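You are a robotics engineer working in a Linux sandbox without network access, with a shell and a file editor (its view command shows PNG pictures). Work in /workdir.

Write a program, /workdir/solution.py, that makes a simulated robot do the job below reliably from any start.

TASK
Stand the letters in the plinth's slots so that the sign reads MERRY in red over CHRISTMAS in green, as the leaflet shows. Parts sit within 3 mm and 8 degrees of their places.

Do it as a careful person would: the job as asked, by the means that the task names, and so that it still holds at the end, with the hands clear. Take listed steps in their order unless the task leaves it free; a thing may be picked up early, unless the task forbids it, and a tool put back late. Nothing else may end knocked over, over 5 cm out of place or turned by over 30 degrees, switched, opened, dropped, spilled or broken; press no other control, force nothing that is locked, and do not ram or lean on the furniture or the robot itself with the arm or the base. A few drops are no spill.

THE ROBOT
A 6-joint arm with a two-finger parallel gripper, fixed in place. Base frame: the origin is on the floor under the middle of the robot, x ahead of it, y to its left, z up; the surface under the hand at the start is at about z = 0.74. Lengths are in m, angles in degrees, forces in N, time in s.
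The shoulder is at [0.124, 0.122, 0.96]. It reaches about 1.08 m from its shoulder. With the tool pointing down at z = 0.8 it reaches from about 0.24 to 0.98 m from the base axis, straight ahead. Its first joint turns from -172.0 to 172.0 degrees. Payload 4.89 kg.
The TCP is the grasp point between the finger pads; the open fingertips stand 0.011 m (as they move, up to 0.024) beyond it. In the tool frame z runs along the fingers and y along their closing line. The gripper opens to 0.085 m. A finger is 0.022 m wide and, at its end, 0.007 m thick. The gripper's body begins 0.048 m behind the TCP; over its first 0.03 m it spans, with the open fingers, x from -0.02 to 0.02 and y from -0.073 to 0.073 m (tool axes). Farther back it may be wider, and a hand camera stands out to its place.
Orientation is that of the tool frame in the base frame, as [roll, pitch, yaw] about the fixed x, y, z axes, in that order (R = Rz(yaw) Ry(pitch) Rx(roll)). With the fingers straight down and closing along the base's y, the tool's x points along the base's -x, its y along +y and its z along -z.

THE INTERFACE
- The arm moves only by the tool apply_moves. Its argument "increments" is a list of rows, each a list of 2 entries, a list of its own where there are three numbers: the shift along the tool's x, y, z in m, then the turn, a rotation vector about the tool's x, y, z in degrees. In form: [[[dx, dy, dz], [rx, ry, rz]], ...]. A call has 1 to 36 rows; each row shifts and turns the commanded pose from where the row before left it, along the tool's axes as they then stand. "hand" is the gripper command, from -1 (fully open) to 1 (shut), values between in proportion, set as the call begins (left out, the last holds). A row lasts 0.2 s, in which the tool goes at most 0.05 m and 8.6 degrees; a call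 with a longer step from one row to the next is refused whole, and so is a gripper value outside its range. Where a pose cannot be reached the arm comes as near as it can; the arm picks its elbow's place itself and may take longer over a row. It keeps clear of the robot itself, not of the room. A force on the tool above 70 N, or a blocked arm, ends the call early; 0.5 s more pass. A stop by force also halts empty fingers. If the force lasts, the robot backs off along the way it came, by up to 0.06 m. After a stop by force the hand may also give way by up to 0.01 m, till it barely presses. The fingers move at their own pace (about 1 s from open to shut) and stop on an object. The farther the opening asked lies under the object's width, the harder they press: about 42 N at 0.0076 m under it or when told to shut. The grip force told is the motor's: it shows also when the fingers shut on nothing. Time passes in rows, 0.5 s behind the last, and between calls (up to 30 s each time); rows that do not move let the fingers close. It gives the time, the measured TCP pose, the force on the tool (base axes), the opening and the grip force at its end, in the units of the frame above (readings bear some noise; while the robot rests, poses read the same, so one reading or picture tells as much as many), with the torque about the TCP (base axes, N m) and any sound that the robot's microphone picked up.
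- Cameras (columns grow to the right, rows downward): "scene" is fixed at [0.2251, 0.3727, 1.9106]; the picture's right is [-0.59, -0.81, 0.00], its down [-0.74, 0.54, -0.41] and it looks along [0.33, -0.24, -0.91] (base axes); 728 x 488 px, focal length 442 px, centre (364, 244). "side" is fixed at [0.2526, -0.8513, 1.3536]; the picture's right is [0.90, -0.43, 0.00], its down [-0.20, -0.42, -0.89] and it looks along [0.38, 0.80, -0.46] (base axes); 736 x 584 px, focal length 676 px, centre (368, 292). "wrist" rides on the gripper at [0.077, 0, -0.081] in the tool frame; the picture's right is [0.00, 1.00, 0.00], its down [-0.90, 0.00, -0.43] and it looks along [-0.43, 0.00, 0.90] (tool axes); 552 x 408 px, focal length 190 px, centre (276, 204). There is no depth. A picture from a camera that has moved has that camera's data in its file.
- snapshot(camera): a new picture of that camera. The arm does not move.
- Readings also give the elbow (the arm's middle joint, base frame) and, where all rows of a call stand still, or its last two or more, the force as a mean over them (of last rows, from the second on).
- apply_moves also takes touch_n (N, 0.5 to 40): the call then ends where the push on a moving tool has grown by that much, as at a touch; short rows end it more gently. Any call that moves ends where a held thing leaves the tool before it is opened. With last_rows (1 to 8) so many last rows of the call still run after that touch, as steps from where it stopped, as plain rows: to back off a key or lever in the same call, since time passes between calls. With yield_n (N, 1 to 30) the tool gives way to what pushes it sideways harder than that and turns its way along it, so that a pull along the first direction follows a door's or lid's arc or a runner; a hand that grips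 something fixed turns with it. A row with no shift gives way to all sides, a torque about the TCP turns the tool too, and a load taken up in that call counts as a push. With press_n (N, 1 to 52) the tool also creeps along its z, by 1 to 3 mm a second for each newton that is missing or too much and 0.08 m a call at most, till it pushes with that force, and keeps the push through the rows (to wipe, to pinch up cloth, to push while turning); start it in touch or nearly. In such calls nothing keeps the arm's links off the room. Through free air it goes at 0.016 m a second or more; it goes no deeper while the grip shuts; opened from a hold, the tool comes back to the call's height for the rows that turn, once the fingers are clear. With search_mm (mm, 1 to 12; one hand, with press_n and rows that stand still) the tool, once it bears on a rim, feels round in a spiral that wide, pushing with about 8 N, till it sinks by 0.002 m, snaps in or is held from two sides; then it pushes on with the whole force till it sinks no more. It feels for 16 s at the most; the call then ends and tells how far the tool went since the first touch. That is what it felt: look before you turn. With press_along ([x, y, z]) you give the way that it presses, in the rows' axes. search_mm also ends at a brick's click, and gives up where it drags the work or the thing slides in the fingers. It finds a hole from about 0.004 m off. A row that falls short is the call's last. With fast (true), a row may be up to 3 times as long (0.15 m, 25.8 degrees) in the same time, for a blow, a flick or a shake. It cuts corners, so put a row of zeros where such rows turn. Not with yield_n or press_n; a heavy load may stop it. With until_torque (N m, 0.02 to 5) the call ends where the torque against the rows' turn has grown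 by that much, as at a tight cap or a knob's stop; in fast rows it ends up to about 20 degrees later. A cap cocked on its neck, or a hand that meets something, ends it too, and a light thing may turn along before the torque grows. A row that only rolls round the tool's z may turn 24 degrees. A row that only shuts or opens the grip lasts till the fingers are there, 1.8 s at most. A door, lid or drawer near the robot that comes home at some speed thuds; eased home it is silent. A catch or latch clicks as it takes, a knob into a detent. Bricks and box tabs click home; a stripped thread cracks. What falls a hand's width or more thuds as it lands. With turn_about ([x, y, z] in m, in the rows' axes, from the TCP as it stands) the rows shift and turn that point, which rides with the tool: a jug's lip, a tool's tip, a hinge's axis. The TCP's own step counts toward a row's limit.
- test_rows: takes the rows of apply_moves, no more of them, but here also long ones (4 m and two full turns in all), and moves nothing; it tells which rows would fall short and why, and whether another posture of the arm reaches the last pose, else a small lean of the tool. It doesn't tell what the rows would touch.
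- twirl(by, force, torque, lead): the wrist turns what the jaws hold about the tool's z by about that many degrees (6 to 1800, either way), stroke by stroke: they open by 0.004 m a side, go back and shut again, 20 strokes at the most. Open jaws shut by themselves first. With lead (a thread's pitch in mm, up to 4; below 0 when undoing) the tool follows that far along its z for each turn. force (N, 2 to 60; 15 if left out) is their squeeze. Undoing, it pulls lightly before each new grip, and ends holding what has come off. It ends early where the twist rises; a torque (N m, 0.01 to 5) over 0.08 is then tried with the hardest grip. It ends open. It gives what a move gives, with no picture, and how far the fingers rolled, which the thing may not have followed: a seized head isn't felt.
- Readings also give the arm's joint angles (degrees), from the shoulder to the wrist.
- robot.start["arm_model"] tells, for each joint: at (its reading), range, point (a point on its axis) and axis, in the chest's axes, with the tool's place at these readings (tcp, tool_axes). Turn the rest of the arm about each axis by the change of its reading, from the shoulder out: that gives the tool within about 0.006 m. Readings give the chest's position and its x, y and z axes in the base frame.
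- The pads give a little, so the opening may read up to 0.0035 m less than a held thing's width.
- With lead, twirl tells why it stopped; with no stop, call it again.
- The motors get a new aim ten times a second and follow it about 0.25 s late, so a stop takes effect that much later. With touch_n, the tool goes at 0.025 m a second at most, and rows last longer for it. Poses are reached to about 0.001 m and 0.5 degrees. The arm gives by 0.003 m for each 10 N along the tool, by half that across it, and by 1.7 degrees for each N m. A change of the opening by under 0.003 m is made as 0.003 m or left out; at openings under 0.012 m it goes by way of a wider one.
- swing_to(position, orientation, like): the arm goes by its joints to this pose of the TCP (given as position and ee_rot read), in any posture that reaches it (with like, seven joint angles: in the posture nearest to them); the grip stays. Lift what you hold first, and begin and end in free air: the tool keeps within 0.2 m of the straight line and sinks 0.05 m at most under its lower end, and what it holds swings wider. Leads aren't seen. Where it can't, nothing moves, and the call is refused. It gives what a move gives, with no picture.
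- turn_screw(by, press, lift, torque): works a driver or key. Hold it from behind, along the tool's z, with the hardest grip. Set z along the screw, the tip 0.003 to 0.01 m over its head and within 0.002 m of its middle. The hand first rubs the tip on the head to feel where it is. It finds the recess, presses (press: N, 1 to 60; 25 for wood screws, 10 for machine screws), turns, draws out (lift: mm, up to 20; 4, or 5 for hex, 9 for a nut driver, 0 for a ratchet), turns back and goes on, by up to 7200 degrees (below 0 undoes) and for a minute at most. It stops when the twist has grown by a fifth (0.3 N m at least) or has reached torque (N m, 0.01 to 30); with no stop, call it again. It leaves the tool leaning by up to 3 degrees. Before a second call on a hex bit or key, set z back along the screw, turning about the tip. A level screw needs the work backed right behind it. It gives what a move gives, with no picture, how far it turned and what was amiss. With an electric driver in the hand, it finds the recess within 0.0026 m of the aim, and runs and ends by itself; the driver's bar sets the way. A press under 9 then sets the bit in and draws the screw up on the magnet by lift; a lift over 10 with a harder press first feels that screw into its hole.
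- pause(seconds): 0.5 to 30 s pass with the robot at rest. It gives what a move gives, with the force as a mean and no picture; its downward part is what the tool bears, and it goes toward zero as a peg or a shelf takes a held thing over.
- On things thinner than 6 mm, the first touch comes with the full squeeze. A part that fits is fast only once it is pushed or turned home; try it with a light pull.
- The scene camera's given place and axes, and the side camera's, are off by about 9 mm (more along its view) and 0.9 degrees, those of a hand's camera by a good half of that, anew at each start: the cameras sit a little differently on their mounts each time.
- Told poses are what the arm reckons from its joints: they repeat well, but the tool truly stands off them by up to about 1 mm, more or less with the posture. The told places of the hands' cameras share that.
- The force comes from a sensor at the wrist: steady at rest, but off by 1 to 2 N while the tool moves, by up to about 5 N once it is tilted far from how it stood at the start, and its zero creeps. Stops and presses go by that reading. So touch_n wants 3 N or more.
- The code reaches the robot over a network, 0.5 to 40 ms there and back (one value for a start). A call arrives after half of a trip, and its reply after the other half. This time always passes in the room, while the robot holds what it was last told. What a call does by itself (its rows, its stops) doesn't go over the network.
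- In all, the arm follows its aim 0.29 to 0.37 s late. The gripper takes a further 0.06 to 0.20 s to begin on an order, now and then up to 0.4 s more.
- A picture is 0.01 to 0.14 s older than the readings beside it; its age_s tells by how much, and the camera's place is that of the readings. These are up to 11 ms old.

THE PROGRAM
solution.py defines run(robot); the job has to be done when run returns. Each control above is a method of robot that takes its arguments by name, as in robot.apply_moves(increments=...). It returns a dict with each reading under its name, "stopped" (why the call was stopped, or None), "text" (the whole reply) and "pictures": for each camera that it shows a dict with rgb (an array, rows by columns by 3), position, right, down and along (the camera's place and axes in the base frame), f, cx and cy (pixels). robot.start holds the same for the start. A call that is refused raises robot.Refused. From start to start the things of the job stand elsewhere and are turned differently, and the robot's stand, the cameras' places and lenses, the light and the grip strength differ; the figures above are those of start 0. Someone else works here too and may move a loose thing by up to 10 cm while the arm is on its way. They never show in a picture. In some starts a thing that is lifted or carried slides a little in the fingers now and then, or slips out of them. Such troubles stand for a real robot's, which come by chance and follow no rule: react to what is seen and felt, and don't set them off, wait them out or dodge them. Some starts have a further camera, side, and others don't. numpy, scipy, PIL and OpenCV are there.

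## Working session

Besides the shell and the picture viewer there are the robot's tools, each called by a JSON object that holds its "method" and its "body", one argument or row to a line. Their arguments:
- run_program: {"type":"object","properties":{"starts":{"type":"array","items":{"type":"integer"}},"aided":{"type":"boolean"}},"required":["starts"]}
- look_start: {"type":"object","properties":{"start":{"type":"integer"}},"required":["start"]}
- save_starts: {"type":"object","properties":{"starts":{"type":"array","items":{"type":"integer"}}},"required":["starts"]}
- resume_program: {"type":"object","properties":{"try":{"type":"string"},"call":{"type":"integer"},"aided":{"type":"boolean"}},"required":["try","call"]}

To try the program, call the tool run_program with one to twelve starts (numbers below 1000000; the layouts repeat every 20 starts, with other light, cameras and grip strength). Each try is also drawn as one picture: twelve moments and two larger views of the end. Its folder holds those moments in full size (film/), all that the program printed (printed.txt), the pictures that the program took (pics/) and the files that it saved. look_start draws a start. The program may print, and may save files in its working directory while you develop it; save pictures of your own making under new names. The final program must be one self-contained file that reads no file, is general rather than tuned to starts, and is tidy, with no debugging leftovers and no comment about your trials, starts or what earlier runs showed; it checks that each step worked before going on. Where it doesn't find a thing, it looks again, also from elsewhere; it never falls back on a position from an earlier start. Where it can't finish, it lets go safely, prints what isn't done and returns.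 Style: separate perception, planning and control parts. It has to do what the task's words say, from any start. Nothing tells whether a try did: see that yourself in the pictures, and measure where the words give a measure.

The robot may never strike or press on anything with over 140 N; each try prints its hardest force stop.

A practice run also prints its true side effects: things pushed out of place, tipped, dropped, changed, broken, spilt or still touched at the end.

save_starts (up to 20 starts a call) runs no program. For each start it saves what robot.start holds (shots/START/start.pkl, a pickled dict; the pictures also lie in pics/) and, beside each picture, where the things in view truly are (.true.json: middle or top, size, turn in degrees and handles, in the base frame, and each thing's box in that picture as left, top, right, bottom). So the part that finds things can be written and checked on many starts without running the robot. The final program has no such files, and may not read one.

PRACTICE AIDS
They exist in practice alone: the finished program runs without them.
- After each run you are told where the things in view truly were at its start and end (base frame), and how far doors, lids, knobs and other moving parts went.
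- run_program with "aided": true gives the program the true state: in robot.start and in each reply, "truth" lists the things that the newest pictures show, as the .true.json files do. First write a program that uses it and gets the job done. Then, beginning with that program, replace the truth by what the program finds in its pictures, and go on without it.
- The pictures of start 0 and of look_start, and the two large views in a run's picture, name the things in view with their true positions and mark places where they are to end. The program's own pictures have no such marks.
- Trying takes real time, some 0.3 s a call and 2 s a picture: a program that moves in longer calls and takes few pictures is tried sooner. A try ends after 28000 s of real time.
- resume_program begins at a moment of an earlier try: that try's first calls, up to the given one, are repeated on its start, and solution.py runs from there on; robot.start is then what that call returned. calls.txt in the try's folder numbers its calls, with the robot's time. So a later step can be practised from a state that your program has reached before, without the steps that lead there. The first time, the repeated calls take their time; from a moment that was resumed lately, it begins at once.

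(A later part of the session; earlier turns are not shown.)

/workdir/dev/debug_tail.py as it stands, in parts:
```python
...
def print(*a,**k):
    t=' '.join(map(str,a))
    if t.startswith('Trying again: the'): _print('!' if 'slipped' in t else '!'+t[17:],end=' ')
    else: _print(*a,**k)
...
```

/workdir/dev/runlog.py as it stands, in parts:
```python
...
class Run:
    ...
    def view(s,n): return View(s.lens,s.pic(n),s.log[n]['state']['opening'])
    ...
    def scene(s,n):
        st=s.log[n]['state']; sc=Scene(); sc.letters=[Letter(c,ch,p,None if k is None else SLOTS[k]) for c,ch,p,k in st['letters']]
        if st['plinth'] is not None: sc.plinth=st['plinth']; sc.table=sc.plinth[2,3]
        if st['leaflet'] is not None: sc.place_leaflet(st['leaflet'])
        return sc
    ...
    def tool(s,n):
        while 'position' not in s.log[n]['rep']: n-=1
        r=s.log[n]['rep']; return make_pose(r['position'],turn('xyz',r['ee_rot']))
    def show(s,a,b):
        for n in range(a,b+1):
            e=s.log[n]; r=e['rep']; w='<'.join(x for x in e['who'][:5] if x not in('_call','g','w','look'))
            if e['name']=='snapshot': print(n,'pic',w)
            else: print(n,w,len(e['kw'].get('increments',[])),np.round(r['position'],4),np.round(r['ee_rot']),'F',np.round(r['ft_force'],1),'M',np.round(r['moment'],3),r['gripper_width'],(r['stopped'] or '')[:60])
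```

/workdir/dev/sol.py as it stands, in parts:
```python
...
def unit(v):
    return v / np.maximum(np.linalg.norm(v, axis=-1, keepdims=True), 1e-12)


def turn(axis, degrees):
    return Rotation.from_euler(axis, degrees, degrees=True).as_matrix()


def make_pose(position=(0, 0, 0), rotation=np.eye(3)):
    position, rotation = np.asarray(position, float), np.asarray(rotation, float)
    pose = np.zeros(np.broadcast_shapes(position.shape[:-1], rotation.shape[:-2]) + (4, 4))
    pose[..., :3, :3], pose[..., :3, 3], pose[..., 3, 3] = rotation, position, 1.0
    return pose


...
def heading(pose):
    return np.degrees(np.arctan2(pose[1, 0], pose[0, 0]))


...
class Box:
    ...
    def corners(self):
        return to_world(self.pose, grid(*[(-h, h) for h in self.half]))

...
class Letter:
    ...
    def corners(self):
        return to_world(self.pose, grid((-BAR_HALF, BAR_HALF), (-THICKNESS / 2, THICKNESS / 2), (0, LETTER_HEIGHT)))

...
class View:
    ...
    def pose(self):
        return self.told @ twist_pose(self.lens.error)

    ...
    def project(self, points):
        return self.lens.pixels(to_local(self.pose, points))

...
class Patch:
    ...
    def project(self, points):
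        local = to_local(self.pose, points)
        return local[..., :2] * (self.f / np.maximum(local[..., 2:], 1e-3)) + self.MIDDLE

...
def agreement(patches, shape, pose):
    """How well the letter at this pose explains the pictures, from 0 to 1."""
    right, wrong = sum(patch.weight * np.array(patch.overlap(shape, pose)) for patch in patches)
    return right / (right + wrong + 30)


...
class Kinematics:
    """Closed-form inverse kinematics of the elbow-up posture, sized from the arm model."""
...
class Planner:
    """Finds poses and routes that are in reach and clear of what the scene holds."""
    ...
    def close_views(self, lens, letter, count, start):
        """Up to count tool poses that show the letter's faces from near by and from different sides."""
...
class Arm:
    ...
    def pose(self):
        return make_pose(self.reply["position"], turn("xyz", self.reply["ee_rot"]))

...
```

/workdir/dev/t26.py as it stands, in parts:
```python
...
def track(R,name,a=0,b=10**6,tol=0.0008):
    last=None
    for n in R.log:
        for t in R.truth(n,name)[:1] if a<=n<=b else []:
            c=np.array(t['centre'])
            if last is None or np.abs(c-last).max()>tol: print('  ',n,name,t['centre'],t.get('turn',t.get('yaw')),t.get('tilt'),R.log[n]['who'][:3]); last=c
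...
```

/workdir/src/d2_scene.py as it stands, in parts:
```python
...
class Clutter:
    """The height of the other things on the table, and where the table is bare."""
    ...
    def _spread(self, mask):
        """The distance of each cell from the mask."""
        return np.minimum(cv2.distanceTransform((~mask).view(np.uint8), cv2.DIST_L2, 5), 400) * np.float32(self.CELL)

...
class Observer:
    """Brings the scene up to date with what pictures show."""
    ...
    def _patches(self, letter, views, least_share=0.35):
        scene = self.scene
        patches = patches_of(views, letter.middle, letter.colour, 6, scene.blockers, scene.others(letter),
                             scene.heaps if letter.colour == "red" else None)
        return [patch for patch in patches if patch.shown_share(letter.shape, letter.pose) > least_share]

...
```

{"method": "run_program", "body": {
  "starts": [85,80,83,91,97,98,93,96],
  "aided": true
}}

```text
start 85: the program ran to its end; ended at 1588 s after 775 calls; force stops 0; side effects: none; picture: runs/026_start85/film.png
truly, at the start (base frame, m): red letter m middle [0.518, 0.691, 0.776], turned -23.0 degrees; red letter e middle [0.48, -0.11, 0.776], turned 15.0 degrees; red letter r middle [0.531, 0.161, 0.776], turned -108.0 degrees; red letter r middle [0.952, -0.071, 0.776], turned 160.0 degrees; red letter y middle [0.853, -0.038, 0.776], turned 38.0 degrees; green letter c middle [0.824, 0.75, 0.776], turned 41.0 degrees; green letter h middle [0.49, 0.418, 0.776], turned -143.0 degrees; green letter r middle [0.78, 0.078, 0.776], turned 52.0 degrees; green letter i middle [0.577, -0.108, 0.782], turned -88.0 degrees; green letter s middle [0.548, 0.382, 0.776], turned -120.0 degrees; green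 letter t middle [0.488, 0.286, 0.776], turned 78.0 degrees; green letter m middle [0.781, 0.433, 0.776], turned -120.0 degrees; green letter a middle [0.896, -0.142, 0.776], turned -81.0 degrees; green letter s middle [0.883, 0.523, 0.776], turned 37.0 degrees; dark letter holder middle [0.666, -0.068, 0.75], turned -88.0 degrees; red letter o middle [0.754, -0.029, 0.782], turned -88.0 degrees
truly, at the end (base frame, m): red letter m middle [0.724, 0.355, 0.844], turned -90.0 degrees; red letter e middle [0.724, 0.309, 0.844], turned -90.0 degrees; red letter r middle [0.724, 0.263, 0.844], turned -90.0 degrees; red letter r middle [0.724, 0.217, 0.844], turned -89.0 degrees; red letter y middle [0.725, 0.171, 0.844], turned 90.0 degrees; green letter c middle [0.648, 0.446, 0.788], turned -90.0 degrees; green letter h middle [0.648, 0.4, 0.788], turned -89.0 degrees; green letter r middle [0.648, 0.354, 0.788], turned -89.0 degrees; green letter i middle [0.648, 0.308, 0.788], turned -90.0 degrees; green letter s middle [0.648, 0.262, 0.788], turned -90.0 degrees; green letter t middle [0.648, 0.216, 0.788], turned -90.0 degrees; green letter m middle [0.648, 0.17, 0.788], turned 90.0 degrees; green letter a middle [0.649, 0.124, 0.788], turned 90.0 degrees; green letter s middle [0.649, 0.079, 0.788], turned -89.0 degrees; stepped sign plinth middle [0.684, 0.263, 0.781], turned -90.0 degrees; dark letter holder middle [0.667, -0.068, 0.75], turned -88.0 degrees
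77 rM F0; 96 rE F0; MOVED21 ! red R is not where it was. 139 rR F0; 159 rR F0 DROP24/50; ! 200 gR>t F0; 213 rR>t E40/0; 230 rR>t E31/45 d0.6,-0.2,2.0; 
  [262] STOP _lift in row 3: the force on the tool changed by as much as was aske
247 rR F0; ! red R did not go into its slot. d1.2,1.6,17.2 297 rR F0 d1.0,3.3,-0.6; 318 rY F0; 337 gC F45; 359 gH F0; 378 gR F0 DROP17/76; ! 414 gR>t E31/15; 431 gR F0; PLINTH [ 15. -51.] 450 gI F0; ! plinth is not where it was. 489 gI F0; 508 gS F0 DROP27/37; ! 544 gS>t F30; 565 gS>t E40/13; 579 gS F0 DROP39/53; ! 615 gS F0; 634 gT F0; 653 gM F0; MOVED66 ! green A is not where it was. 700 gA F0; 719 gS>t E40/45; 736 gS F0; The sign reads MERRY CHRISTMAS.
calls 775 cpu 80 t 1588.4

start 80: the program ran to its end; ended at 1366 s after 659 calls; force stops 0; side effects: none; picture: runs/026_start80/film.png
truly, at the start (base frame, m): red letter m middle [0.812, 0.368, 0.776], turned 91.0 degrees; red letter e middle [0.584, -0.234, 0.782], turned -90.0 degrees; red letter r middle [0.457, -0.261, 0.776], turned 95.0 degrees; red letter r middle [0.838, -0.375, 0.776], turned -144.0 degrees; red letter y middle [0.644, -0.306, 0.782], turned -90.0 degrees; green letter c middle [0.495, 0.193, 0.776], turned -157.0 degrees; green letter h middle [0.36, 0.218, 0.776], turned -91.0 degrees; green letter r middle [0.845, -0.214, 0.776], turned 132.0 degrees; green letter i middle [0.527, -0.136, 0.746], turned 53.0 degrees; green letter s middle [0.506, 0.097, 0.776], turned -20.0 degrees; green letter t middle [0.402, 0.377, 0.776], turned 62.0 degrees; green letter m middle [0.676, 0.524, 0.75], turned 176.0 degrees; green letter a middle [0.79, -0.251, 0.776], turned -31.0 degrees; green letter s middle [0.809, 0.44, 0.776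], turned -18.0 degrees; red christmas t-shirt middle [0.625, -0.456, 0.782], its own corners (two of the hem, then the upper outer ends) [[0.618, -0.384, 0.746], [0.636, -0.454, 0.745], [0.525, -0.499, 0.745], [0.705, -0.403, 0.745]], the middle of its top edge [0.61, -0.514, 0.751], 18% lying open; dark letter holder middle [0.614, -0.27, 0.75], turned -90.0 degrees
truly, at the end (base frame, m): red letter m middle [0.671, 0.153, 0.844], turned 90.0 degrees; red letter e middle [0.672, 0.107, 0.844], turned -90.0 degrees; red letter r middle [0.672, 0.061, 0.844], turned -90.0 degrees; red letter r middle [0.672, 0.015, 0.844], turned -90.0 degrees; red letter y middle [0.672, -0.031, 0.844], turned 91.0 degrees; green letter c middle [0.595, 0.245, 0.788], turned -90.0 degrees; green letter h middle [0.595, 0.199, 0.788], turned 90.0 degrees; green letter r middle [0.595, 0.153, 0.788], turned -90.0 degrees; green letter i middle [0.596, 0.106, 0.788], turned 90.0 degrees; green letter s middle [0.597, -0.124, 0.788], turned -90.0 degrees; green letter t middle [0.596, 0.014, 0.788], turned 90.0 degrees; green letter m middle [0.596, -0.031, 0.788], turned -90.0 degrees; green letter a middle [0.596, -0.078, 0.788], turned 90.0 degrees; green letter s middle [0.596, 0.06, 0.788], turned -90.0 degrees; stepped sign plinth middle [0.632, 0.061, 0.781], turned -90.0 degrees; green letter n middle [0.524, 0.354, 0.782], turned -90.0 degrees
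78 rM F0 DROP25/30; ! 114 rM F0; 133 rE F0; PLINTH [  1. -18.] 152 rR F0 DROP12/52; ! 188 rR F0; ! plinth is not where it was. 227 rR F0 d-1.9,2.9,0.2; 249 rR>t E31/0; ! 282 rR>t E40/0; 299 rR>t E40/45; 316 rR F0 DROP79/81; ! 353 rY F0 DROP2/31; ! 389 rY F0; 408 gC F0; 430 gH F0; 451 gR F0 d-2.1,3.0,2.4; 478 gI>t E8/45; 496 gI F0; 515 gS F0 d0.2,0.3,3.4; 540 gT F0; 559 gM>t E38/23 d0.8,-0.5,3.5; 576 gM F0; 597 gA F0 d-0.2,2.2,0.1; 618 gS F0; The sign reads MERRY CHRISTMAS.
calls 659 cpu 61 t 1366.4

start 83: the program ran to its end; ended at 1600 s after 770 calls; force stops 0; side effects: none; picture: runs/026_start83/film.png
truly, at the start (base frame, m): red letter m middle [0.946, 0.419, 0.776], turned 145.0 degrees; red letter e middle [0.895, -0.134, 0.776], turned -175.0 degrees; red letter r middle [0.626, 0.088, 0.776], turned -66.0 degrees; red letter r middle [0.874, -0.179, 0.776], turned 121.0 degrees; red letter y middle [0.54, -0.221, 0.776], turned 110.0 degrees; green letter c middle [0.573, 0.253, 0.776], turned 165.0 degrees; green letter h middle [0.546, 0.339, 0.776], turned -12.0 degrees; green letter r middle [0.804, -0.206, 0.782], turned -90.0 degrees; green letter i middle [0.532, -0.171, 0.776], turned 4.0 degrees; green letter s middle [0.609, 0.153, 0.776], turned 46.0 degrees; green letter t middle [0.61, 0.37, 0.776], turned -76.0 degrees; green letter m middle [0.555, 0.378, 0.776], turned 164.0 degrees; green letter a middle [0.956, -0.182, 0.776], turned -100.0 degrees; green letter s middle [0.668, 0.604, 0.776], turned -147.0 degrees; dark letter holder middle [0.714, -0.17, 0.75], turned -90.0 degrees; red letter o middle [0.804, -0.134, 0.782], turned -90.0 degrees
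truly, at the end (base frame, m): red letter m middle [0.773, 0.252, 0.844], turned 90.0 degrees; red letter e middle [0.773, 0.206, 0.844], turned -90.0 degrees; red letter r middle [0.774, 0.16, 0.844], turned -90.0 degrees; red letter r middle [0.774, 0.114, 0.844], turned -90.0 degrees; red letter y middle [0.774, 0.068, 0.844], turned 90.0 degrees; green letter c middle [0.697, 0.344, 0.788], turned -90.0 degrees; green letter h middle [0.697, 0.298, 0.788], turned 90.0 degrees; green letter r middle [0.697, 0.252, 0.788], turned -90.0 degrees; green letter i middle [0.697, 0.206, 0.788], turned 90.0 degrees; green letter s middle [0.698, -0.024, 0.788], turned -90.0 degrees; green letter t middle [0.697, 0.114, 0.788], turned -90.0 degrees; green letter m middle [0.698, 0.068, 0.788], turned -90.0 degrees; green letter a middle [0.698, 0.022, 0.788], turned 90.0 degrees; green letter s middle [0.697, 0.16, 0.788], turned -90.0 degrees; stepped sign plinth middle [0.733, 0.16, 0.781], turned -90.0 degrees; red letter o middle [0.804, -0.134, 0.782], turned -90.0 degrees
77 rM F45; MOVED43 PLINTH [15. 42.] ! red E is not where it was. MOVED47 ! red E is not where it was. 144 rE F0 DROP20/39; ! 180 rE>t E73/7; 197 rE>t E30/45; 215 rE F0; 235 rR F0 DROP18/52; ! 271 rR F0; 291 rR>t E73/15; 308 rR>t E31/45; 325 rR F0; 344 rY F0; 364 gC F0; 383 gH F0; 402 gR F0; ! 435 gR>t E40/45; 452 gR F0; 474 gI F0; 493 gS F0; 512 gT F0; 531 gM F0 DROP1/52; ! 567 gM>t E38/45 d0.4,-0.3,8.3; 584 gM F0; 603 gA F15 d0.2,0.4,-3.6; 629 gS F0 DROP8/81; ! 666 gS>t E73/5; 683 gS F51; ! plinth is not where it was. d0.2,-0.0,1.9 723 gS F0 d0.6,0.2,3.4; The sign reads MERRY CHRISTMAS.
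calls 770 cpu 80 t 1599.6

start 91: the program ran to its end; ended at 1253 s after 632 calls; force stops 0; side effects: none; picture: runs/026_start91/film.png
truly, at the start (base frame, m): red letter m middle [0.85, 0.359, 0.776], turned 38.0 degrees; red letter e middle [0.858, -0.295, 0.776], turned 94.0 degrees; red letter r middle [0.502, -0.224, 0.776], turned -166.0 degrees; red letter r middle [0.584, -0.406, 0.782], turned -90.0 degrees; red letter y middle [0.805, -0.449, 0.776], turned 96.0 degrees; green letter c middle [0.345, 0.19, 0.776], turned 120.0 degrees; green letter h middle [0.796, 0.232, 0.776], turned -66.0 degrees; green letter r middle [0.426, -0.39, 0.758], turned 3.0 degrees; green letter i middle [0.524, -0.406, 0.782], turned -90.0 degrees; green letter s middle [0.519, 0.034, 0.776], turned -163.0 degrees; green letter t middle [0.472, 0.27, 0.776], turned 20.0 degrees; green letter m middle [0.871, 0.276, 0.776], turned -123.0 degrees; green letter a middle [0.826, -0.352, 0.776], turned -138.0 degrees; green letter s middle [0.444, -0.005, 0.776], turned -16.0 degrees; dark letter holder middle [0.614, -0.37, 0.75], turned -90.0 degrees; red letter o middle [0.704, -0.334, 0.782], turned -90.0 degrees
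truly, at the end (base frame, m): red letter m middle [0.674, 0.052, 0.844], turned 90.0 degrees; red letter e middle [0.674, 0.006, 0.844], turned -90.0 degrees; red letter r middle [0.674, -0.086, 0.844], turned -90.0 degrees; red letter r middle [0.674, -0.04, 0.844], turned -90.0 degrees; red letter y middle [0.674, -0.132, 0.844], turned 90.0 degrees; green letter c middle [0.598, 0.144, 0.788], turned -91.0 degrees; green letter h middle [0.598, 0.098, 0.788], turned 90.0 degrees; green letter r middle [0.598, 0.052, 0.788], turned -90.0 degrees; green letter i middle [0.598, 0.006, 0.788], turned -90.0 degrees; green letter s middle [0.598, -0.04, 0.788], turned -90.0 degrees; green letter t middle [0.598, -0.086, 0.788], turned 90.0 degrees; green letter m middle [0.598, -0.132, 0.788], turned -90.0 degrees; green letter a middle [0.598, -0.178, 0.788], turned -90.0 degrees; green letter s middle [0.598, -0.224, 0.788], turned -90.0 degrees; green letter n middle [0.524, 0.255, 0.782], turned -90.0 degrees; stepped sign plinth middle [0.634, -0.04, 0.781], turned -90.0 degrees
79 rM F0; 98 rE F0; 118 rR F0; PLINTH [ 15. -24.] 138 rR F0; ! plinth is not where it was. 177 rR F0; 196 rY F0; 215 gC F0 DROP40/44; ! 
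  [255] STOP _take in row 9: the force on the tool changed by as much as was aske
251 gC>t E40/20; ! green C could not be picked up. 281 gC>t E40/35; 298 gC F0 DROP40/48; ! 334 gC>t E73/5; 351 gC F50; 370 gH F0; 389 gR F51; 408 gI F5; ! green I could not be picked up. 443 gI F10; ! green I is not as it was seen. 472 gI F0; 491 gS F0; 510 gT F0; MOVED57 ! green M is not where it was. 554 gM F0; 573 gA F0; 592 gS F0; The sign reads MERRY CHRISTMAS.
calls 632 cpu 64 t 1252.5

start 97: the program ran to its end; ended at 1070 s after 512 calls; force stops 0; side effects: none; picture: runs/026_start97/film.png
truly, at the start (base frame, m): red letter m middle [0.582, 0.282, 0.776], turned -74.0 degrees; red letter e middle [0.634, -0.184, 0.782], turned -90.0 degrees; red letter r middle [0.484, -0.058, 0.776], turned 150.0 degrees; red letter r middle [0.911, -0.254, 0.776], turned 88.0 degrees; red letter y middle [0.784, -0.021, 0.776], turned 13.0 degrees; green letter c middle [0.471, 0.287, 0.776], turned -63.0 degrees; green letter h middle [0.583, 0.554, 0.776], turned 70.0 degrees; green letter r middle [0.977, -0.269, 0.776], turned 88.0 degrees; green letter i middle [0.512, -0.268, 0.776], turned -144.0 degrees; green letter s middle [0.834, 0.551, 0.776], turned 106.0 degrees; green letter t middle [0.573, 0.146, 0.776], turned 20.0 degrees; green letter m middle [0.535, 0.353, 0.776], turned 81.0 degrees; green letter a middle [0.867, -0.229, 0.776], turned -157.0 degrees; green letter s middle [0.787, 0.16, 0.776], turned -116.0 degrees; stepped sign plinth middle [0.684, 0.11, 0.781], turned -90.0 degrees; green letter n middle [0.601, 0.395, 0.782], turned -89.0 degrees
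truly, at the end (base frame, m): red letter m middle [0.724, 0.202, 0.844], turned 90.0 degrees; red letter e middle [0.724, 0.156, 0.844], turned -90.0 degrees; red letter r middle [0.724, 0.064, 0.844], turned -90.0 degrees; red letter r middle [0.724, 0.11, 0.844], turned -90.0 degrees; red letter y middle [0.724, 0.018, 0.844], turned -90.0 degrees; green letter c middle [0.648, 0.294, 0.788], turned -90.0 degrees; green letter h middle [0.648, 0.248, 0.788], turned -90.0 degrees; green letter r middle [0.648, 0.202, 0.788], turned -90.0 degrees; green letter i middle [0.648, 0.156, 0.788], turned -90.0 degrees; green letter s middle [0.648, 0.11, 0.788], turned -90.0 degrees; green letter t middle [0.648, 0.064, 0.788], turned 90.0 degrees; green letter m middle [0.648, 0.018, 0.788], turned -90.0 degrees; green letter a middle [0.648, -0.028, 0.788], turned -90.0 degrees; green letter s middle [0.648, -0.074, 0.788], turned -90.0 degrees; stepped sign plinth middle [0.684, 0.11, 0.781], turned -90.0 degrees; green letter n middle [0.601, 0.395, 0.782], turned -89.0 degrees
77 rM F0; 96 rE F0; 115 rR F0 DROP14/37; ! MOVED80 ! red R is not where it was. 184 rR F0 d0.3,2.0,0.2; PLINTH [-2. 19.] 204 rR>t E31/45; 221 rR F0; ! plinth is not where it was. 260 rR F0; 279 rY F0; 298 gC F0; 317 gH F0; 336 gR>t E31/15; 353 gR F0 d-0.6,2.4,-1.1; 376 gI F0; 395 gS F30; MOVED11 415 gT F0; 434 gM F0; 453 gA F0; 472 gS F15; The sign reads MERRY CHRISTMAS.
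calls 512 cpu 55 t 1069.8

start 98: the program ran to its end; ended at 1275 s after 631 calls; force stops 0; side effects: none; picture: runs/026_start98/film.png
truly, at the start (base frame, m): red letter m middle [0.536, 0.312, 0.776], turned -154.0 degrees; red letter e middle [0.619, 0.265, 0.776], turned -90.0 degrees; red letter r middle [0.596, 0.067, 0.776], turned -59.0 degrees; red letter r middle [0.511, -0.205, 0.776], turned -164.0 degrees; red letter y middle [0.744, -0.156, 0.782], turned -90.0 degrees; green letter c middle [0.423, 0.505, 0.776], turned -33.0 degrees; green letter h middle [0.949, 0.517, 0.776], turned 137.0 degrees; green letter r middle [0.921, -0.181, 0.776], turned 87.0 degrees; green letter i middle [0.897, -0.099, 0.776], turned 79.0 degrees; green letter s middle [0.591, 0.325, 0.776], turned 97.0 degrees; green letter t middle [0.556, 0.652, 0.776], turned -73.0 degrees; green letter m middle [0.638, 0.636, 0.776], turned 150.0 degrees; green letter a middle [0.881, -0.181, 0.746], turned 29.0 degrees; green letter s middle [0.502, 0.38, 0.776], turned -168.0 degrees; red christmas t-shirt middle [0.725, -0.306, 0.782], its own corners (two of the hem, then the upper outer ends) [[0.718, -0.234, 0.746], [0.736, -0.304, 0.745], [0.625, -0.349, 0.745], [0.805, -0.254, 0.745]], the middle of its top edge [0.71, -0.365, 0.751], 18% lying open; dark letter holder middle [0.714, -0.12, 0.75], turned -90.0 degrees
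truly, at the end (base frame, m): red letter m middle [0.774, 0.302, 0.844], turned -90.0 degrees; red letter e middle [0.774, 0.256, 0.844], turned -90.0 degrees; red letter r middle [0.774, 0.21, 0.844], turned -90.0 degrees; red letter r middle [0.774, 0.164, 0.844], turned -90.0 degrees; red letter y middle [0.774, 0.119, 0.844], turned -90.0 degrees; green letter c middle [0.698, 0.394, 0.788], turned -90.0 degrees; green letter h middle [0.698, 0.349, 0.788], turned -90.0 degrees; green letter r middle [0.698, 0.302, 0.788], turned -90.0 degrees; green letter i middle [0.698, 0.256, 0.788], turned -90.0 degrees; green letter s middle [0.698, 0.21, 0.788], turned -90.0 degrees; green letter t middle [0.698, 0.164, 0.788], turned 90.0 degrees; green letter m middle [0.698, 0.119, 0.788], turned -90.0 degrees; green letter a middle [0.698, 0.072, 0.788], turned 90.0 degrees; green letter s middle [0.698, 0.026, 0.788], turned -90.0 degrees; stepped sign plinth middle [0.734, 0.21, 0.781], turned -90.0 degrees; red letter o middle [0.804, -0.084, 0.782], turned -90.0 degrees
77 rM F0 DROP33/35; ! 113 rE F0; 133 rR F0; 154 rR F0; 173 rY F0 DROP36/60; ! 209 rY>t E73/0 d0.3,0.4,7.1; 226 rY>t E40/45; 243 rY F0; 263 gC F0; 282 gH>t E32/30; 299 gH F0; 318 gR F0; ! 351 gR>t F19; 369 gR F0; 389 gI F0; 408 gS F0; 427 gT F0; MOVED44 ! green M is not where it was. 470 gM F0 d0.0,0.1,2.0; 496 gA>t E73/0; 513 gA>t E40/45; 530 gA F0 DROP5/38; ! 566 gA F0; 585 gS F0 d0.0,0.3,3.0; The sign reads MERRY CHRISTMAS.
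calls 631 cpu 61 t 1275.2

start 93: the program ran to its end; ended at 1619 s after 783 calls; force stops 0; side effects: none; picture: runs/026_start93/film.png
truly, at the start (base frame, m): red letter m middle [0.588, 0.293, 0.776], turned -118.0 degrees; red letter e middle [0.872, -0.091, 0.758], turned 43.0 degrees; red letter r middle [0.58, -0.04, 0.776], turned -95.0 degrees; red letter r middle [0.534, -0.268, 0.776], turned -93.0 degrees; red letter y middle [0.872, -0.195, 0.776], turned -49.0 degrees; green letter c middle [0.894, 0.52, 0.776], turned 90.0 degrees; green letter h middle [0.559, 0.58, 0.776], turned 108.0 degrees; green letter r middle [0.719, -0.076, 0.776], turned -176.0 degrees; green letter i middle [0.889, -0.113, 0.776], turned 12.0 degrees; green letter s middle [0.833, 0.338, 0.776], turned 127.0 degrees; green letter t middle [0.617, 0.373, 0.776], turned 54.0 degrees; green letter m middle [0.529, 0.315, 0.776], turned -177.0 degrees; green letter a middle [0.851, 0.024, 0.776], turned 92.0 degrees; green letter s middle [0.949, 0.424, 0.776], turned -138.0 degrees; green letter n middle [0.624, 0.454, 0.782], turned -90.0 degrees
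truly, at the end (base frame, m): red letter m middle [0.774, 0.252, 0.844], turned -90.0 degrees; red letter e middle [0.773, 0.206, 0.844], turned -90.0 degrees; red letter r middle [0.774, 0.16, 0.844], turned -90.0 degrees; red letter r middle [0.774, 0.114, 0.844], turned -90.0 degrees; red letter y middle [0.774, 0.068, 0.844], turned -90.0 degrees; green letter c middle [0.697, 0.344, 0.788], turned -90.0 degrees; green letter h middle [0.698, 0.298, 0.788], turned 90.0 degrees; green letter r middle [0.698, 0.252, 0.788], turned -90.0 degrees; green letter i middle [0.698, 0.206, 0.788], turned 90.0 degrees; green letter s middle [0.698, 0.16, 0.788], turned -90.0 degrees; green letter t middle [0.697, 0.114, 0.788], turned -90.0 degrees; green letter m middle [0.698, 0.068, 0.788], turned -90.0 degrees; green letter a middle [0.698, 0.022, 0.788], turned 90.0 degrees; green letter s middle [0.698, -0.024, 0.788], turned -90.0 degrees; stepped sign plinth middle [0.734, 0.16, 0.781], turned -90.0 degrees; red letter o middle [0.804, -0.134, 0.782], turned -90.0 degrees
78 rM F0; 97 rE>t F6; PLINTH [-4. 49.] 114 rE F50 DROP46/50; ! 150 rE F64; 169 rR F0 DROP28/31; ! MOVED44 ! red R is not where it was. 230 rR F0; 250 drag red R [-14. -14.]; 264 rR>t F0; 282 rE>t F0; 295 rR>t E73/0 d0.2,0.5,2.9; 312 rR>t E40/45; 329 rR F0 DROP1/74; ! 365 rR F0; 384 rE F0; 403 rR F0; 422 rY F0; MOVED77 ! green C is not where it was. 465 gC F30; 484 gH F0; 503 gR F0; 522 gI F0; 541 gS F0 d0.7,0.1,5.0; 566 gT F0 DROP34/46; ! 602 gT>t E73/15; 619 gT>t E35/45; ! 651 gT>t E35/45; 668 gT F0; 687 gM F0; 706 gA F0; 725 gS>t F17; 743 gS F0; The sign reads MERRY CHRISTMAS.
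calls 783 cpu 83 t 1618.7

start 96: the program ran to its end; ended at 1177 s after 600 calls; force stops 0; side effects: none; picture: runs/026_start96/film.png
truly, at the start (base frame, m): red letter m middle [0.557, 0.357, 0.776], turned 67.0 degrees; red letter e middle [0.883, -0.209, 0.776], turned 117.0 degrees; red letter r middle [0.534, -0.122, 0.746], turned -111.0 degrees; red letter r middle [0.684, -0.246, 0.782], turned -90.0 degrees; red letter y middle [1.005, -0.275, 0.776], turned 29.0 degrees; green letter c middle [0.615, 0.264, 0.776], turned -89.0 degrees; green letter h middle [0.565, 0.556, 0.776], turned 151.0 degrees; green letter r middle [0.549, -0.241, 0.776], turned 90.0 degrees; green letter i middle [0.978, -0.174, 0.776], turned -65.0 degrees; green letter s middle [0.904, 0.414, 0.776], turned -165.0 degrees; green letter t middle [0.652, 0.576, 0.776], turned 71.0 degrees; green letter m middle [0.582, 0.191, 0.776], turned -121.0 degrees; green letter a middle [0.658, -0.128, 0.776], turned 5.0 degrees; green letter s middle [0.574, 0.3, 0.776], turned -89.0 degrees; red christmas t-shirt middle [0.725, -0.406, 0.782], its own corners (two of the hem, then the upper outer ends) [[0.718, -0.334, 0.746], [0.736, -0.404, 0.745], [0.624, -0.449, 0.745], [0.805, -0.354, 0.745]], the middle of its top edge [0.71, -0.465, 0.751], 18% lying open; dark letter holder middle [0.714, -0.21, 0.75], turned -90.0 degrees
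truly, at the end (base frame, m): red letter m middle [0.774, 0.202, 0.844], turned 90.0 degrees; red letter e middle [0.774, 0.156, 0.844], turned -90.0 degrees; red letter r middle [0.774, 0.064, 0.844], turned -90.0 degrees; red letter r middle [0.774, 0.11, 0.844], turned -90.0 degrees; red letter y middle [0.774, 0.018, 0.844], turned 90.0 degrees; green letter c middle [0.698, 0.294, 0.788], turned -90.0 degrees; green letter h middle [0.698, 0.248, 0.788], turned -90.0 degrees; green letter r middle [0.698, 0.202, 0.788], turned -90.0 degrees; green letter i middle [0.698, 0.156, 0.788], turned -90.0 degrees; green letter s middle [0.698, 0.11, 0.788], turned -90.0 degrees; green letter t middle [0.698, 0.064, 0.788], turned -90.0 degrees; green letter m middle [0.698, 0.018, 0.788], turned -90.0 degrees; green letter a middle [0.698, -0.028, 0.788], turned 90.0 degrees; green letter s middle [0.698, -0.074, 0.788], turned -90.0 degrees; stepped sign plinth middle [0.734, 0.11, 0.781], turned -90.0 degrees; green letter n middle [0.624, 0.404, 0.782], turned -90.0 degrees
MOVED53 ! red M is not where it was. MOVED59 PLINTH [-29.  61.] ! red M is not where it was. 126 rM F0 DROP32/34; ! 162 rE F0; 183 rR F0 DROP40/44; ! 219 rR F3; 238 rR>t E40/45; 255 rR F0; 274 rY F30; 295 gC F0; 314 gH F0; 333 gR F0; 352 gI F15; 371 gS F15 d-0.4,0.6,2.2; 396 gT F0 DROP9/73; ! 432 gT>t E35/0; ! green T could not be picked up. 466 gT>t E8/15; 484 gT F0; 503 gM F0; 522 gA F0; 543 gS F0 DROP42/48; ! The sign reads MERRY CHRISTMAS.
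calls 600 cpu 59 t 1176.8
```

```bash
cd /workdir/dev; export OMP_NUM_THREADS=1 OPENBLAS_NUM_THREADS=1; cat t26.py | head -20; python3 - <<'EOF'
from runlog import *
import t26
np.set_printoptions(precision=3,suppress=True,linewidth=200)
R=Run('026_start91'); R.show(408,418); t26.track(R,'green letter i',380,480)
print(); R=Run('026_start85'); R.show(255,272); t26.track(R,'plinth',0,775)
EOF
```

```text
from runlog import *
def track(R,name,a=0,b=10**6,tol=0.0008):
    last=None
    for n in R.log:
        for t in R.truth(n,name)[:1] if a<=n<=b else []:
            c=np.array(t['centre'])
            if last is None or np.abs(c-last).max()>tol: print('  ',n,name,t['centre'],t.get('turn',t.get('yaw')),t.get('tilt'),R.log[n]['who'][:3]); last=c
if __name__=='__main__':
    R=Run('019_start44'); track(R,'plinth'); R.show(124,134); R.show(416,428)
    for n in (123,125,127,128,129,130,131,133): print(n,[(t['centre'],t['tilt']) for t in R.truth(n,'red letter r') if t['centre'][2]>0.8])
    for n in range(415,428): print(n,[(t['centre'],t['tilt']) for t in R.truth(n,'green letter s') if abs(t['centre'][1]-0.21)>0.02],R.log[n]['rep'].get('search',''))
    print(R.log[129]['rep']['text'][-700:])
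408 pic _visit<inspect<_advance<_adv2
409 set_opening<prepare<_approach<_take 2 [ 0.604 -0.405  0.866] [-180.   45.   90.] F [-3.6  0.3  0.1] M [-0.02 -0.38  0.36] 0.03 
410 follow<go<_approach<_take 13 [ 0.527 -0.405  0.856] [-175.    0.  143.] F [-2.   0.6 -0.8] M [-0.07 -0.26  0.01] 0.03 
411 pic _approach<_take<carry_out
412 follow<_take<carry_out 9 [ 0.525 -0.407  0.802] [-179.   -0.  142.] F [-2.2 -0.2 -0.1] M [ 0.03 -0.3   0.01] 0.03 
413 set_opening<_take<carry_out 2 [ 0.525 -0.407  0.802] [-179.   -0.  142.] F [-1.8 -0.2  0.1] M [ 0.07 -0.32  0.08] 0.0137 
414 set_opening<_take<carry_out 1 [ 0.525 -0.407  0.802] [-179.   -0.  142.] F [-1.7 -0.3  0.2] M [ 0.08 -0.3   0.09] 0.0137 
415 follow<_lift<_take<carry_out 8 [ 0.525 -0.408  0.833] [-179.   -0.  142.] F [-2.4  1.1 -4.9] M [-0.04 -0.23  0.14] 0.0137 
416 follow<_lift<_take<carry_out 10 [ 0.525 -0.408  0.805] [-179.   -0.  142.] F [-3.5  2.7  5.6] M [-0.02 -0.25  0.24] 0.0132 
417 set_opening<_take<carry_out 2 [ 0.525 -0.407  0.805] [-179.   -0.  142.] F [-2.   0.9 -0.1] M [-0.11 -0.28  0.02] 0.0295 
418 follow<_take<carry_out 7 [ 0.524 -0.408  0.853] [-179.   -0.  142.] F [-1.9  0.4 -1. ] M [-0.05 -0.26  0.01] 0.0295 
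   380 green letter i [0.524, -0.406, 0.782] -90.0 0 ['_call', 'follow', 'go']
   413 green letter i [0.524, -0.406, 0.783] -94.0 1 ['_call', 'set_opening', '_take']
   415 green letter i [0.524, -0.407, 0.813] -95.0 1 ['_call', 'follow', '_lift']
   416 green letter i [0.524, -0.407, 0.786] -99.0 3 ['_call', 'follow', '_lift']
   417 green letter i [0.522, -0.406, 0.782] -98.0 0 ['_call', 'set_opening', '_take']
   479 green letter i [0.522, -0.406, 0.812] -97.0 0 ['_call', 'follow', '_lift']
   480 green letter i [0.599, 0.006, 0.873] -91.0 0 ['_call', 'follow', 'go']

255 follow<go<_carry<_carry_over 12 [0.726 0.214 0.954] [180.   0. -90.] F [-0.2  0.4 -0.3] M [-0.06 -0.03  0.01] 0.0122 
256 pic _aim_anew<_insert<_hv2<carry_out
257 follow<go<_carry<_insert 7 [0.725 0.212 0.899] [180.  -0. -90.] F [ 0.3 -1.9  1.2] M [-0.12 -0.05  0.  ] 0.0122 
258 pic _aim_anew<_insert<_hv2<carry_out
259 follow<_push_home<_insert<_hv2 22 [0.725 0.214 0.889] [180.   0. -90.] F [-0.2  1.2  0.4] M [0.09 0.   0.01] 0.0122 stopped in row 11: the force on the tool changed by as much 
260 press_down<_push_home<_insert<_hv2 5 [0.723 0.219 0.887] [-180.   -1.  -90.] F [  0.5 -13.3   9.9] M [-0.34 -0.02 -0.13] 0.0122 
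261 relax<_push_home<_insert<_hv2 4 [0.723 0.219 0.887] [-180.   -1.  -90.] F [  0.6 -13.3  10.1] M [-0.31 -0.01 -0.13] 0.0122 
262 follow<_lift<_insert<_hv2 8 [0.723 0.22  0.887] [-180.   -0.  -90.] F [-0.5  3.1  0.6] M [ 0.13  0.03 -0.02] 0.0122 stopped in row 3: the force on the tool changed by as much a
263 relax<_lift<_insert<_hv2 4 [0.723 0.22  0.887] [-180.   -0.  -90.] F [-0.5  3.1  0.2] M [ 0.13  0.02 -0.02] 0.0122 
264 follow<_lift<_insert<_hv2 8 [0.723 0.219 0.917] [-180.   -1.  -90.] F [-0.4  0.1 -0.6] M [-0.02 -0.06  0.01] 0.0122 
265 follow<_push_home<_insert<_hv2 34 [0.726 0.212 0.9  ] [180.  -0. -90.] F [-0.1  0.2  0.4] M [ 0.   -0.03  0.02] 0.0122 stopped in row 18: the force on the tool changed by as much 
266 press_down<_push_home<_insert<_hv2 5 [0.723 0.207 0.897] [-179.   -0.  -90.] F [4.  0.  8.2] M [-0.05 -0.12  0.02] 0.0122 
267 relax<_push_home<_insert<_hv2 4 [0.723 0.207 0.897] [-179.   -0.  -90.] F [2.9 0.1 8.3] M [-0.04 -0.15  0.02] 0.0122 
268 follow<_lift<_insert<_hv2 8 [0.721 0.207 0.922] [180.  -0. -90.] F [-0.5  0.3 -0.6] M [-0.02 -0.05  0.01] 0.0122 
269 follow<go<_carry<_carry_over 9 [0.439 0.146 0.86 ] [-180.    0. -150.] F [-0.3  0.4  0.1] M [-0.04 -0.04  0.01] 0.0122 
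270 follow<_put_down<let_go<_advance 13 [0.441 0.146 0.818] [ 180.    0. -150.] F [-0.2  0.3  0.9] M [-0.05 -0.05  0.03] 0.0122 stopped in row 13: the force on the tool changed by as much 
271 set_opening<_release<_r2<_put_down 2 [0.441 0.146 0.818] [ 180.    0. -150.] F [-0.3  0.3  0.6] M [-0.06 -0.03  0.03] 0.0304 
272 follow<_release<_r2<_put_down 6 [0.441 0.146 0.866] [ 180.    0. -150.] F [-0.2  0.4 -0.1] M [-0.03 -0.03  0.  ] 0.0304 
   2 plinth [0.684, 0.26, 0.781] -90.0 0 ['_call', 'follow', 'go']
   262 plinth [0.683, 0.262, 0.781] -90.0 0 ['_call', 'follow', '_lift']
   310 plinth [0.684, 0.263, 0.781] -90.0 0 ['_call', 'press_down', '_push_home']
```

```bash
cd /workdir/dev; export OMP_NUM_THREADS=1 OPENBLAS_NUM_THREADS=1; cat > t33.py <<'EOF'
from runlog import *
np.set_printoptions(precision=3,suppress=True,linewidth=200)
R=Run('026_start91'); last=None
for n in R.shots():
    for c,ch,p,k in R.log[n]['state']['letters']:
        if c+ch=='greenI' and (last is None or np.abs(p-last).max()>1e-4) and n<480: print(n,R.log[n]['who'][1:4],p[:3,3],round(heading(p)),round(np.degrees(np.arccos(min(p[2,2],1))))); last=p
ims=[]
for shots in (R.shots('inspect',400,409),R.shots('inspect',436,444),R.shots('inspect',462,473)):
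    sc=R.scene(shots[-1]); L=[l for l in sc.letters if str(l)=='green I'][0]; vs=[R.view(n) for n in shots]; O=Observer(sc); ps=O._patches(L,vs)
    print(shots,len(ps),[(y,round(agreement(ps,L.shape,make_pose(L.pose[:3,3],turn('z',y))),2)) for y in range(-180,0,15)])
    for v in vs:
        c=v.project(L.middle).round().astype(int); im=cv2.getRectSubPix(v.rgb,(130,130),tuple(map(float,c))); ims.append(cv2.resize(im[...,::-1],None,fx=2,fy=2))
cv2.imwrite('/workdir/viz/mont.png',np.hstack(ims))
EOF
python3 t33.py
```

```text
77 ['_visit', 'inspect', '_advance'] [ 0.523 -0.406  0.747] 144 0
411 ['_approach', '_take', 'carry_out'] [ 0.523 -0.41   0.747] 143 5
421 ['_visit', '_views_of', 'search'] [ 0.524 -0.408  0.747] 142 1
441 ['_visit', 'inspect', '_advance'] [ 0.521 -0.405  0.748] 148 0
447 ['_approach', '_take', 'carry_out'] [ 0.519 -0.409  0.749] 149 10
470 ['_visit', 'inspect', '_advance'] [ 0.521 -0.406  0.747] -100 0
475 ['_approach', '_take', 'carry_out'] [ 0.521 -0.405  0.747] -97 0
[406, 408] 2 [(-180, np.float64(0.94)), (-165, np.float64(0.93)), (-150, np.float64(0.95)), (-135, np.float64(0.96)), (-120, np.float64(0.94)), (-105, np.float64(0.96)), (-90, np.float64(0.95)), (-75, np.float64(0.97)), (-60, np.float64(0.9)), (-45, np.float64(0.74)), (-30, np.float64(0.7)), (-15, np.float64(0.86))]
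[441, 443] 2 [(-180, np.float64(0.95)), (-165, np.float64(0.91)), (-150, np.float64(0.89)), (-135, np.float64(0.89)), (-120, np.float64(0.93)), (-105, np.float64(0.95)), (-90, np.float64(0.9)), (-75, np.float64(0.89)), (-60, np.float64(0.9)), (-45, np.float64(0.87)), (-30, np.float64(0.77)), (-15, np.float64(0.81))]
[470, 472] 2 [(-180, np.float64(0.66)), (-165, np.float64(0.61)), (-150, np.float64(0.61)), (-135, np.float64(0.64)), (-120, np.float64(0.73)), (-105, np.float64(0.88)), (-90, np.float64(0.88)), (-75, np.float64(0.73)), (-60, np.float64(0.64)), (-45, np.float64(0.61)), (-30, np.float64(0.62)), (-15, np.float64(0.65))]
```

View /workdir/viz/mont.png

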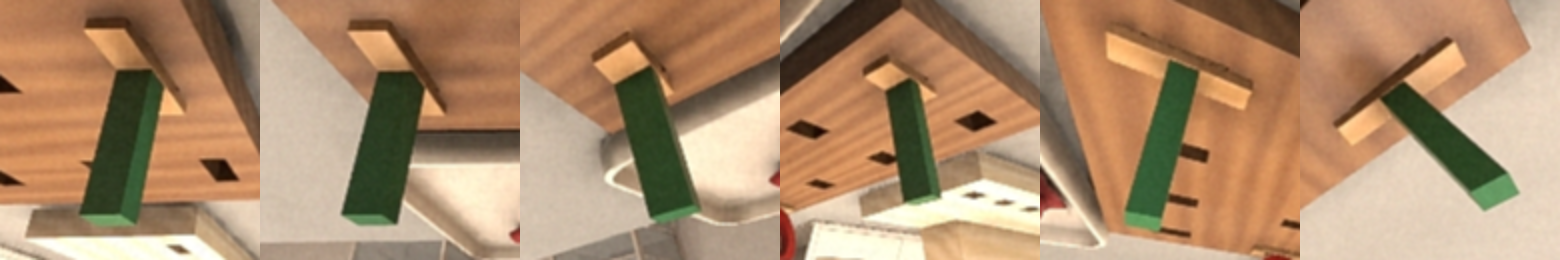

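```bash
cd /workdir/dev; export OMP_NUM_THREADS=1 OPENBLAS_NUM_THREADS=1; cat > t34.py <<'EOF'
from runlog import *
np.set_printoptions(precision=2,suppress=True,linewidth=200)
def full_scene(R,n):
    sc=R.scene(n); extra=[e.get('clutter') for m,e in R.log.items() if m<=n and e.get('clutter')][-1]
    corners,height,bare,sc.heaps=extra; c=sc.clutter=Clutter(corners[0],corners[1],sc.table); c.height,c.bare=height,bare
    c._fields=[c._spread(c.height>below+1e-4) for below in np.r_[0,c.LEVELS[:-1]]]; return sc
if __name__=='__main__':
  for name in ('026_start91','026_start85','026_start83','026_start97','026_start93'):
    R=Run(name); n=[n for n in R.shots('_approach') if not any(c+ch=='greenI' and k is not None for c,ch,p,k in R.log[n]['state']['letters'])][-1]
    if name=='026_start91': n=406
    sc=full_scene(R,n); P=Planner(Kinematics(R.start),sc); L=[l for l in sc.letters if str(l)=='green I'][0]
    vs=P.close_views(R.lens,L,5,R.tool(n-2)); out=[]
    for v in vs:
        r=(v@R.lens.mount)[:3,3]-L.middle; out.append(f'az{np.degrees(np.arctan2(r[1],r[0])):.0f} el{np.degrees(np.arcsin(unit(r)[2])):.0f} d{np.linalg.norm(r):.2f}')
    print(name,L.middle,round(heading(L.pose)),out)
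EOF
python3 t34.py
```

```text
026_start91 [ 0.52 -0.41  0.79] 144 ['az-126 el31 d0.15', 'az54 el31 d0.15', 'az106 el27 d0.17', 'az175 el30 d0.16', 'az-20 el35 d0.14']
026_start85 [0.38 0.38 0.78] -89 ['az-172 el33 d0.17', 'az-6 el32 d0.17', 'az47 el28 d0.19', 'az-98 el33 d0.17', 'az135 el29 d0.19']
026_start83 [ 0.53 -0.17  0.78] 5 ['az97 el32 d0.16', 'az-81 el32 d0.17', 'az-135 el32 d0.16', 'az-8 el32 d0.16', 'az157 el30 d0.17']
026_start97 [ 0.51 -0.27  0.78] 36 ['az-47 el37 d0.14', 'az135 el30 d0.17', 'az81 el30 d0.17', 'az-116 el29 d0.18', 'az179 el28 d0.18']
026_start93 [ 0.89 -0.11  0.78] 12 ['az112 el31 d0.17', 'az-81 el33 d0.17', 'az-135 el33 d0.16', 'az19 el77 d0.17', 'az157 el31 d0.17']
```

```bash
cd /workdir; ls; ls src dev; wc -l src/*.py; cat build.sh
```

```text
build.sh
dbg.sh
dev
pics
runs
shots
solution.py
src
start0
viz
dev:
bias.py
cache
cal0.npy
cal0.py
cal14.npy
cal14.py
clut.py
col0.py
colstat.py
colstat2.py
common.py
debug_tail.py
e.py
e1.py
e2.py
e3.py
e4.py
e5.py
ed.py
gather.py
gather_main.py
glyph.py
glyph2.py
good_018.py
good_023.py
grip0.py
mkresume.py
mont.py
o1.txt
o2.txt
patchview.py
rect.py
rect0.py
runlog.py
sol.py
survey.py
t1.py
t10.py
t11.py
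t12.py
t13.py
t14.py
t15.py
t16.py
t17.py
t18.py
t19.py
t2.py
t20.py
t21.py
t22.py
t23.py
t24.py
t25.py
t26.py
t27.py
t28.py
t29.py
t3.py
t30.py
t31.py
t32.py
t33.py
t34.py
t4.py
t5.py
t6.py
t7.py
t8.py
t9.py
t_kin.py
x1.py
x2.py

src:
a_head.py
b_parts.py
c_view.py
d1_letters.py
d2_scene.py
e_plan.py
f_grasp.py
g_arm.py
h1_lookout.py
h2_handler.py
z_main.py
   133 src/a_head.py
   281 src/b_parts.py
   309 src/c_view.py
   314 src/d1_letters.py
   283 src/d2_scene.py
   249 src/e_plan.py
   441 src/f_grasp.py
   113 src/g_arm.py
   106 src/h1_lookout.py
   189 src/h2_handler.py
    93 src/z_main.py
  2511 total
#!/bin/bash
# build.sh [main file] [output]
cd /workdir; cat $(ls src/[a-h]*.py) ${1:-src/z_main.py} > ${2:-solution.py}
```

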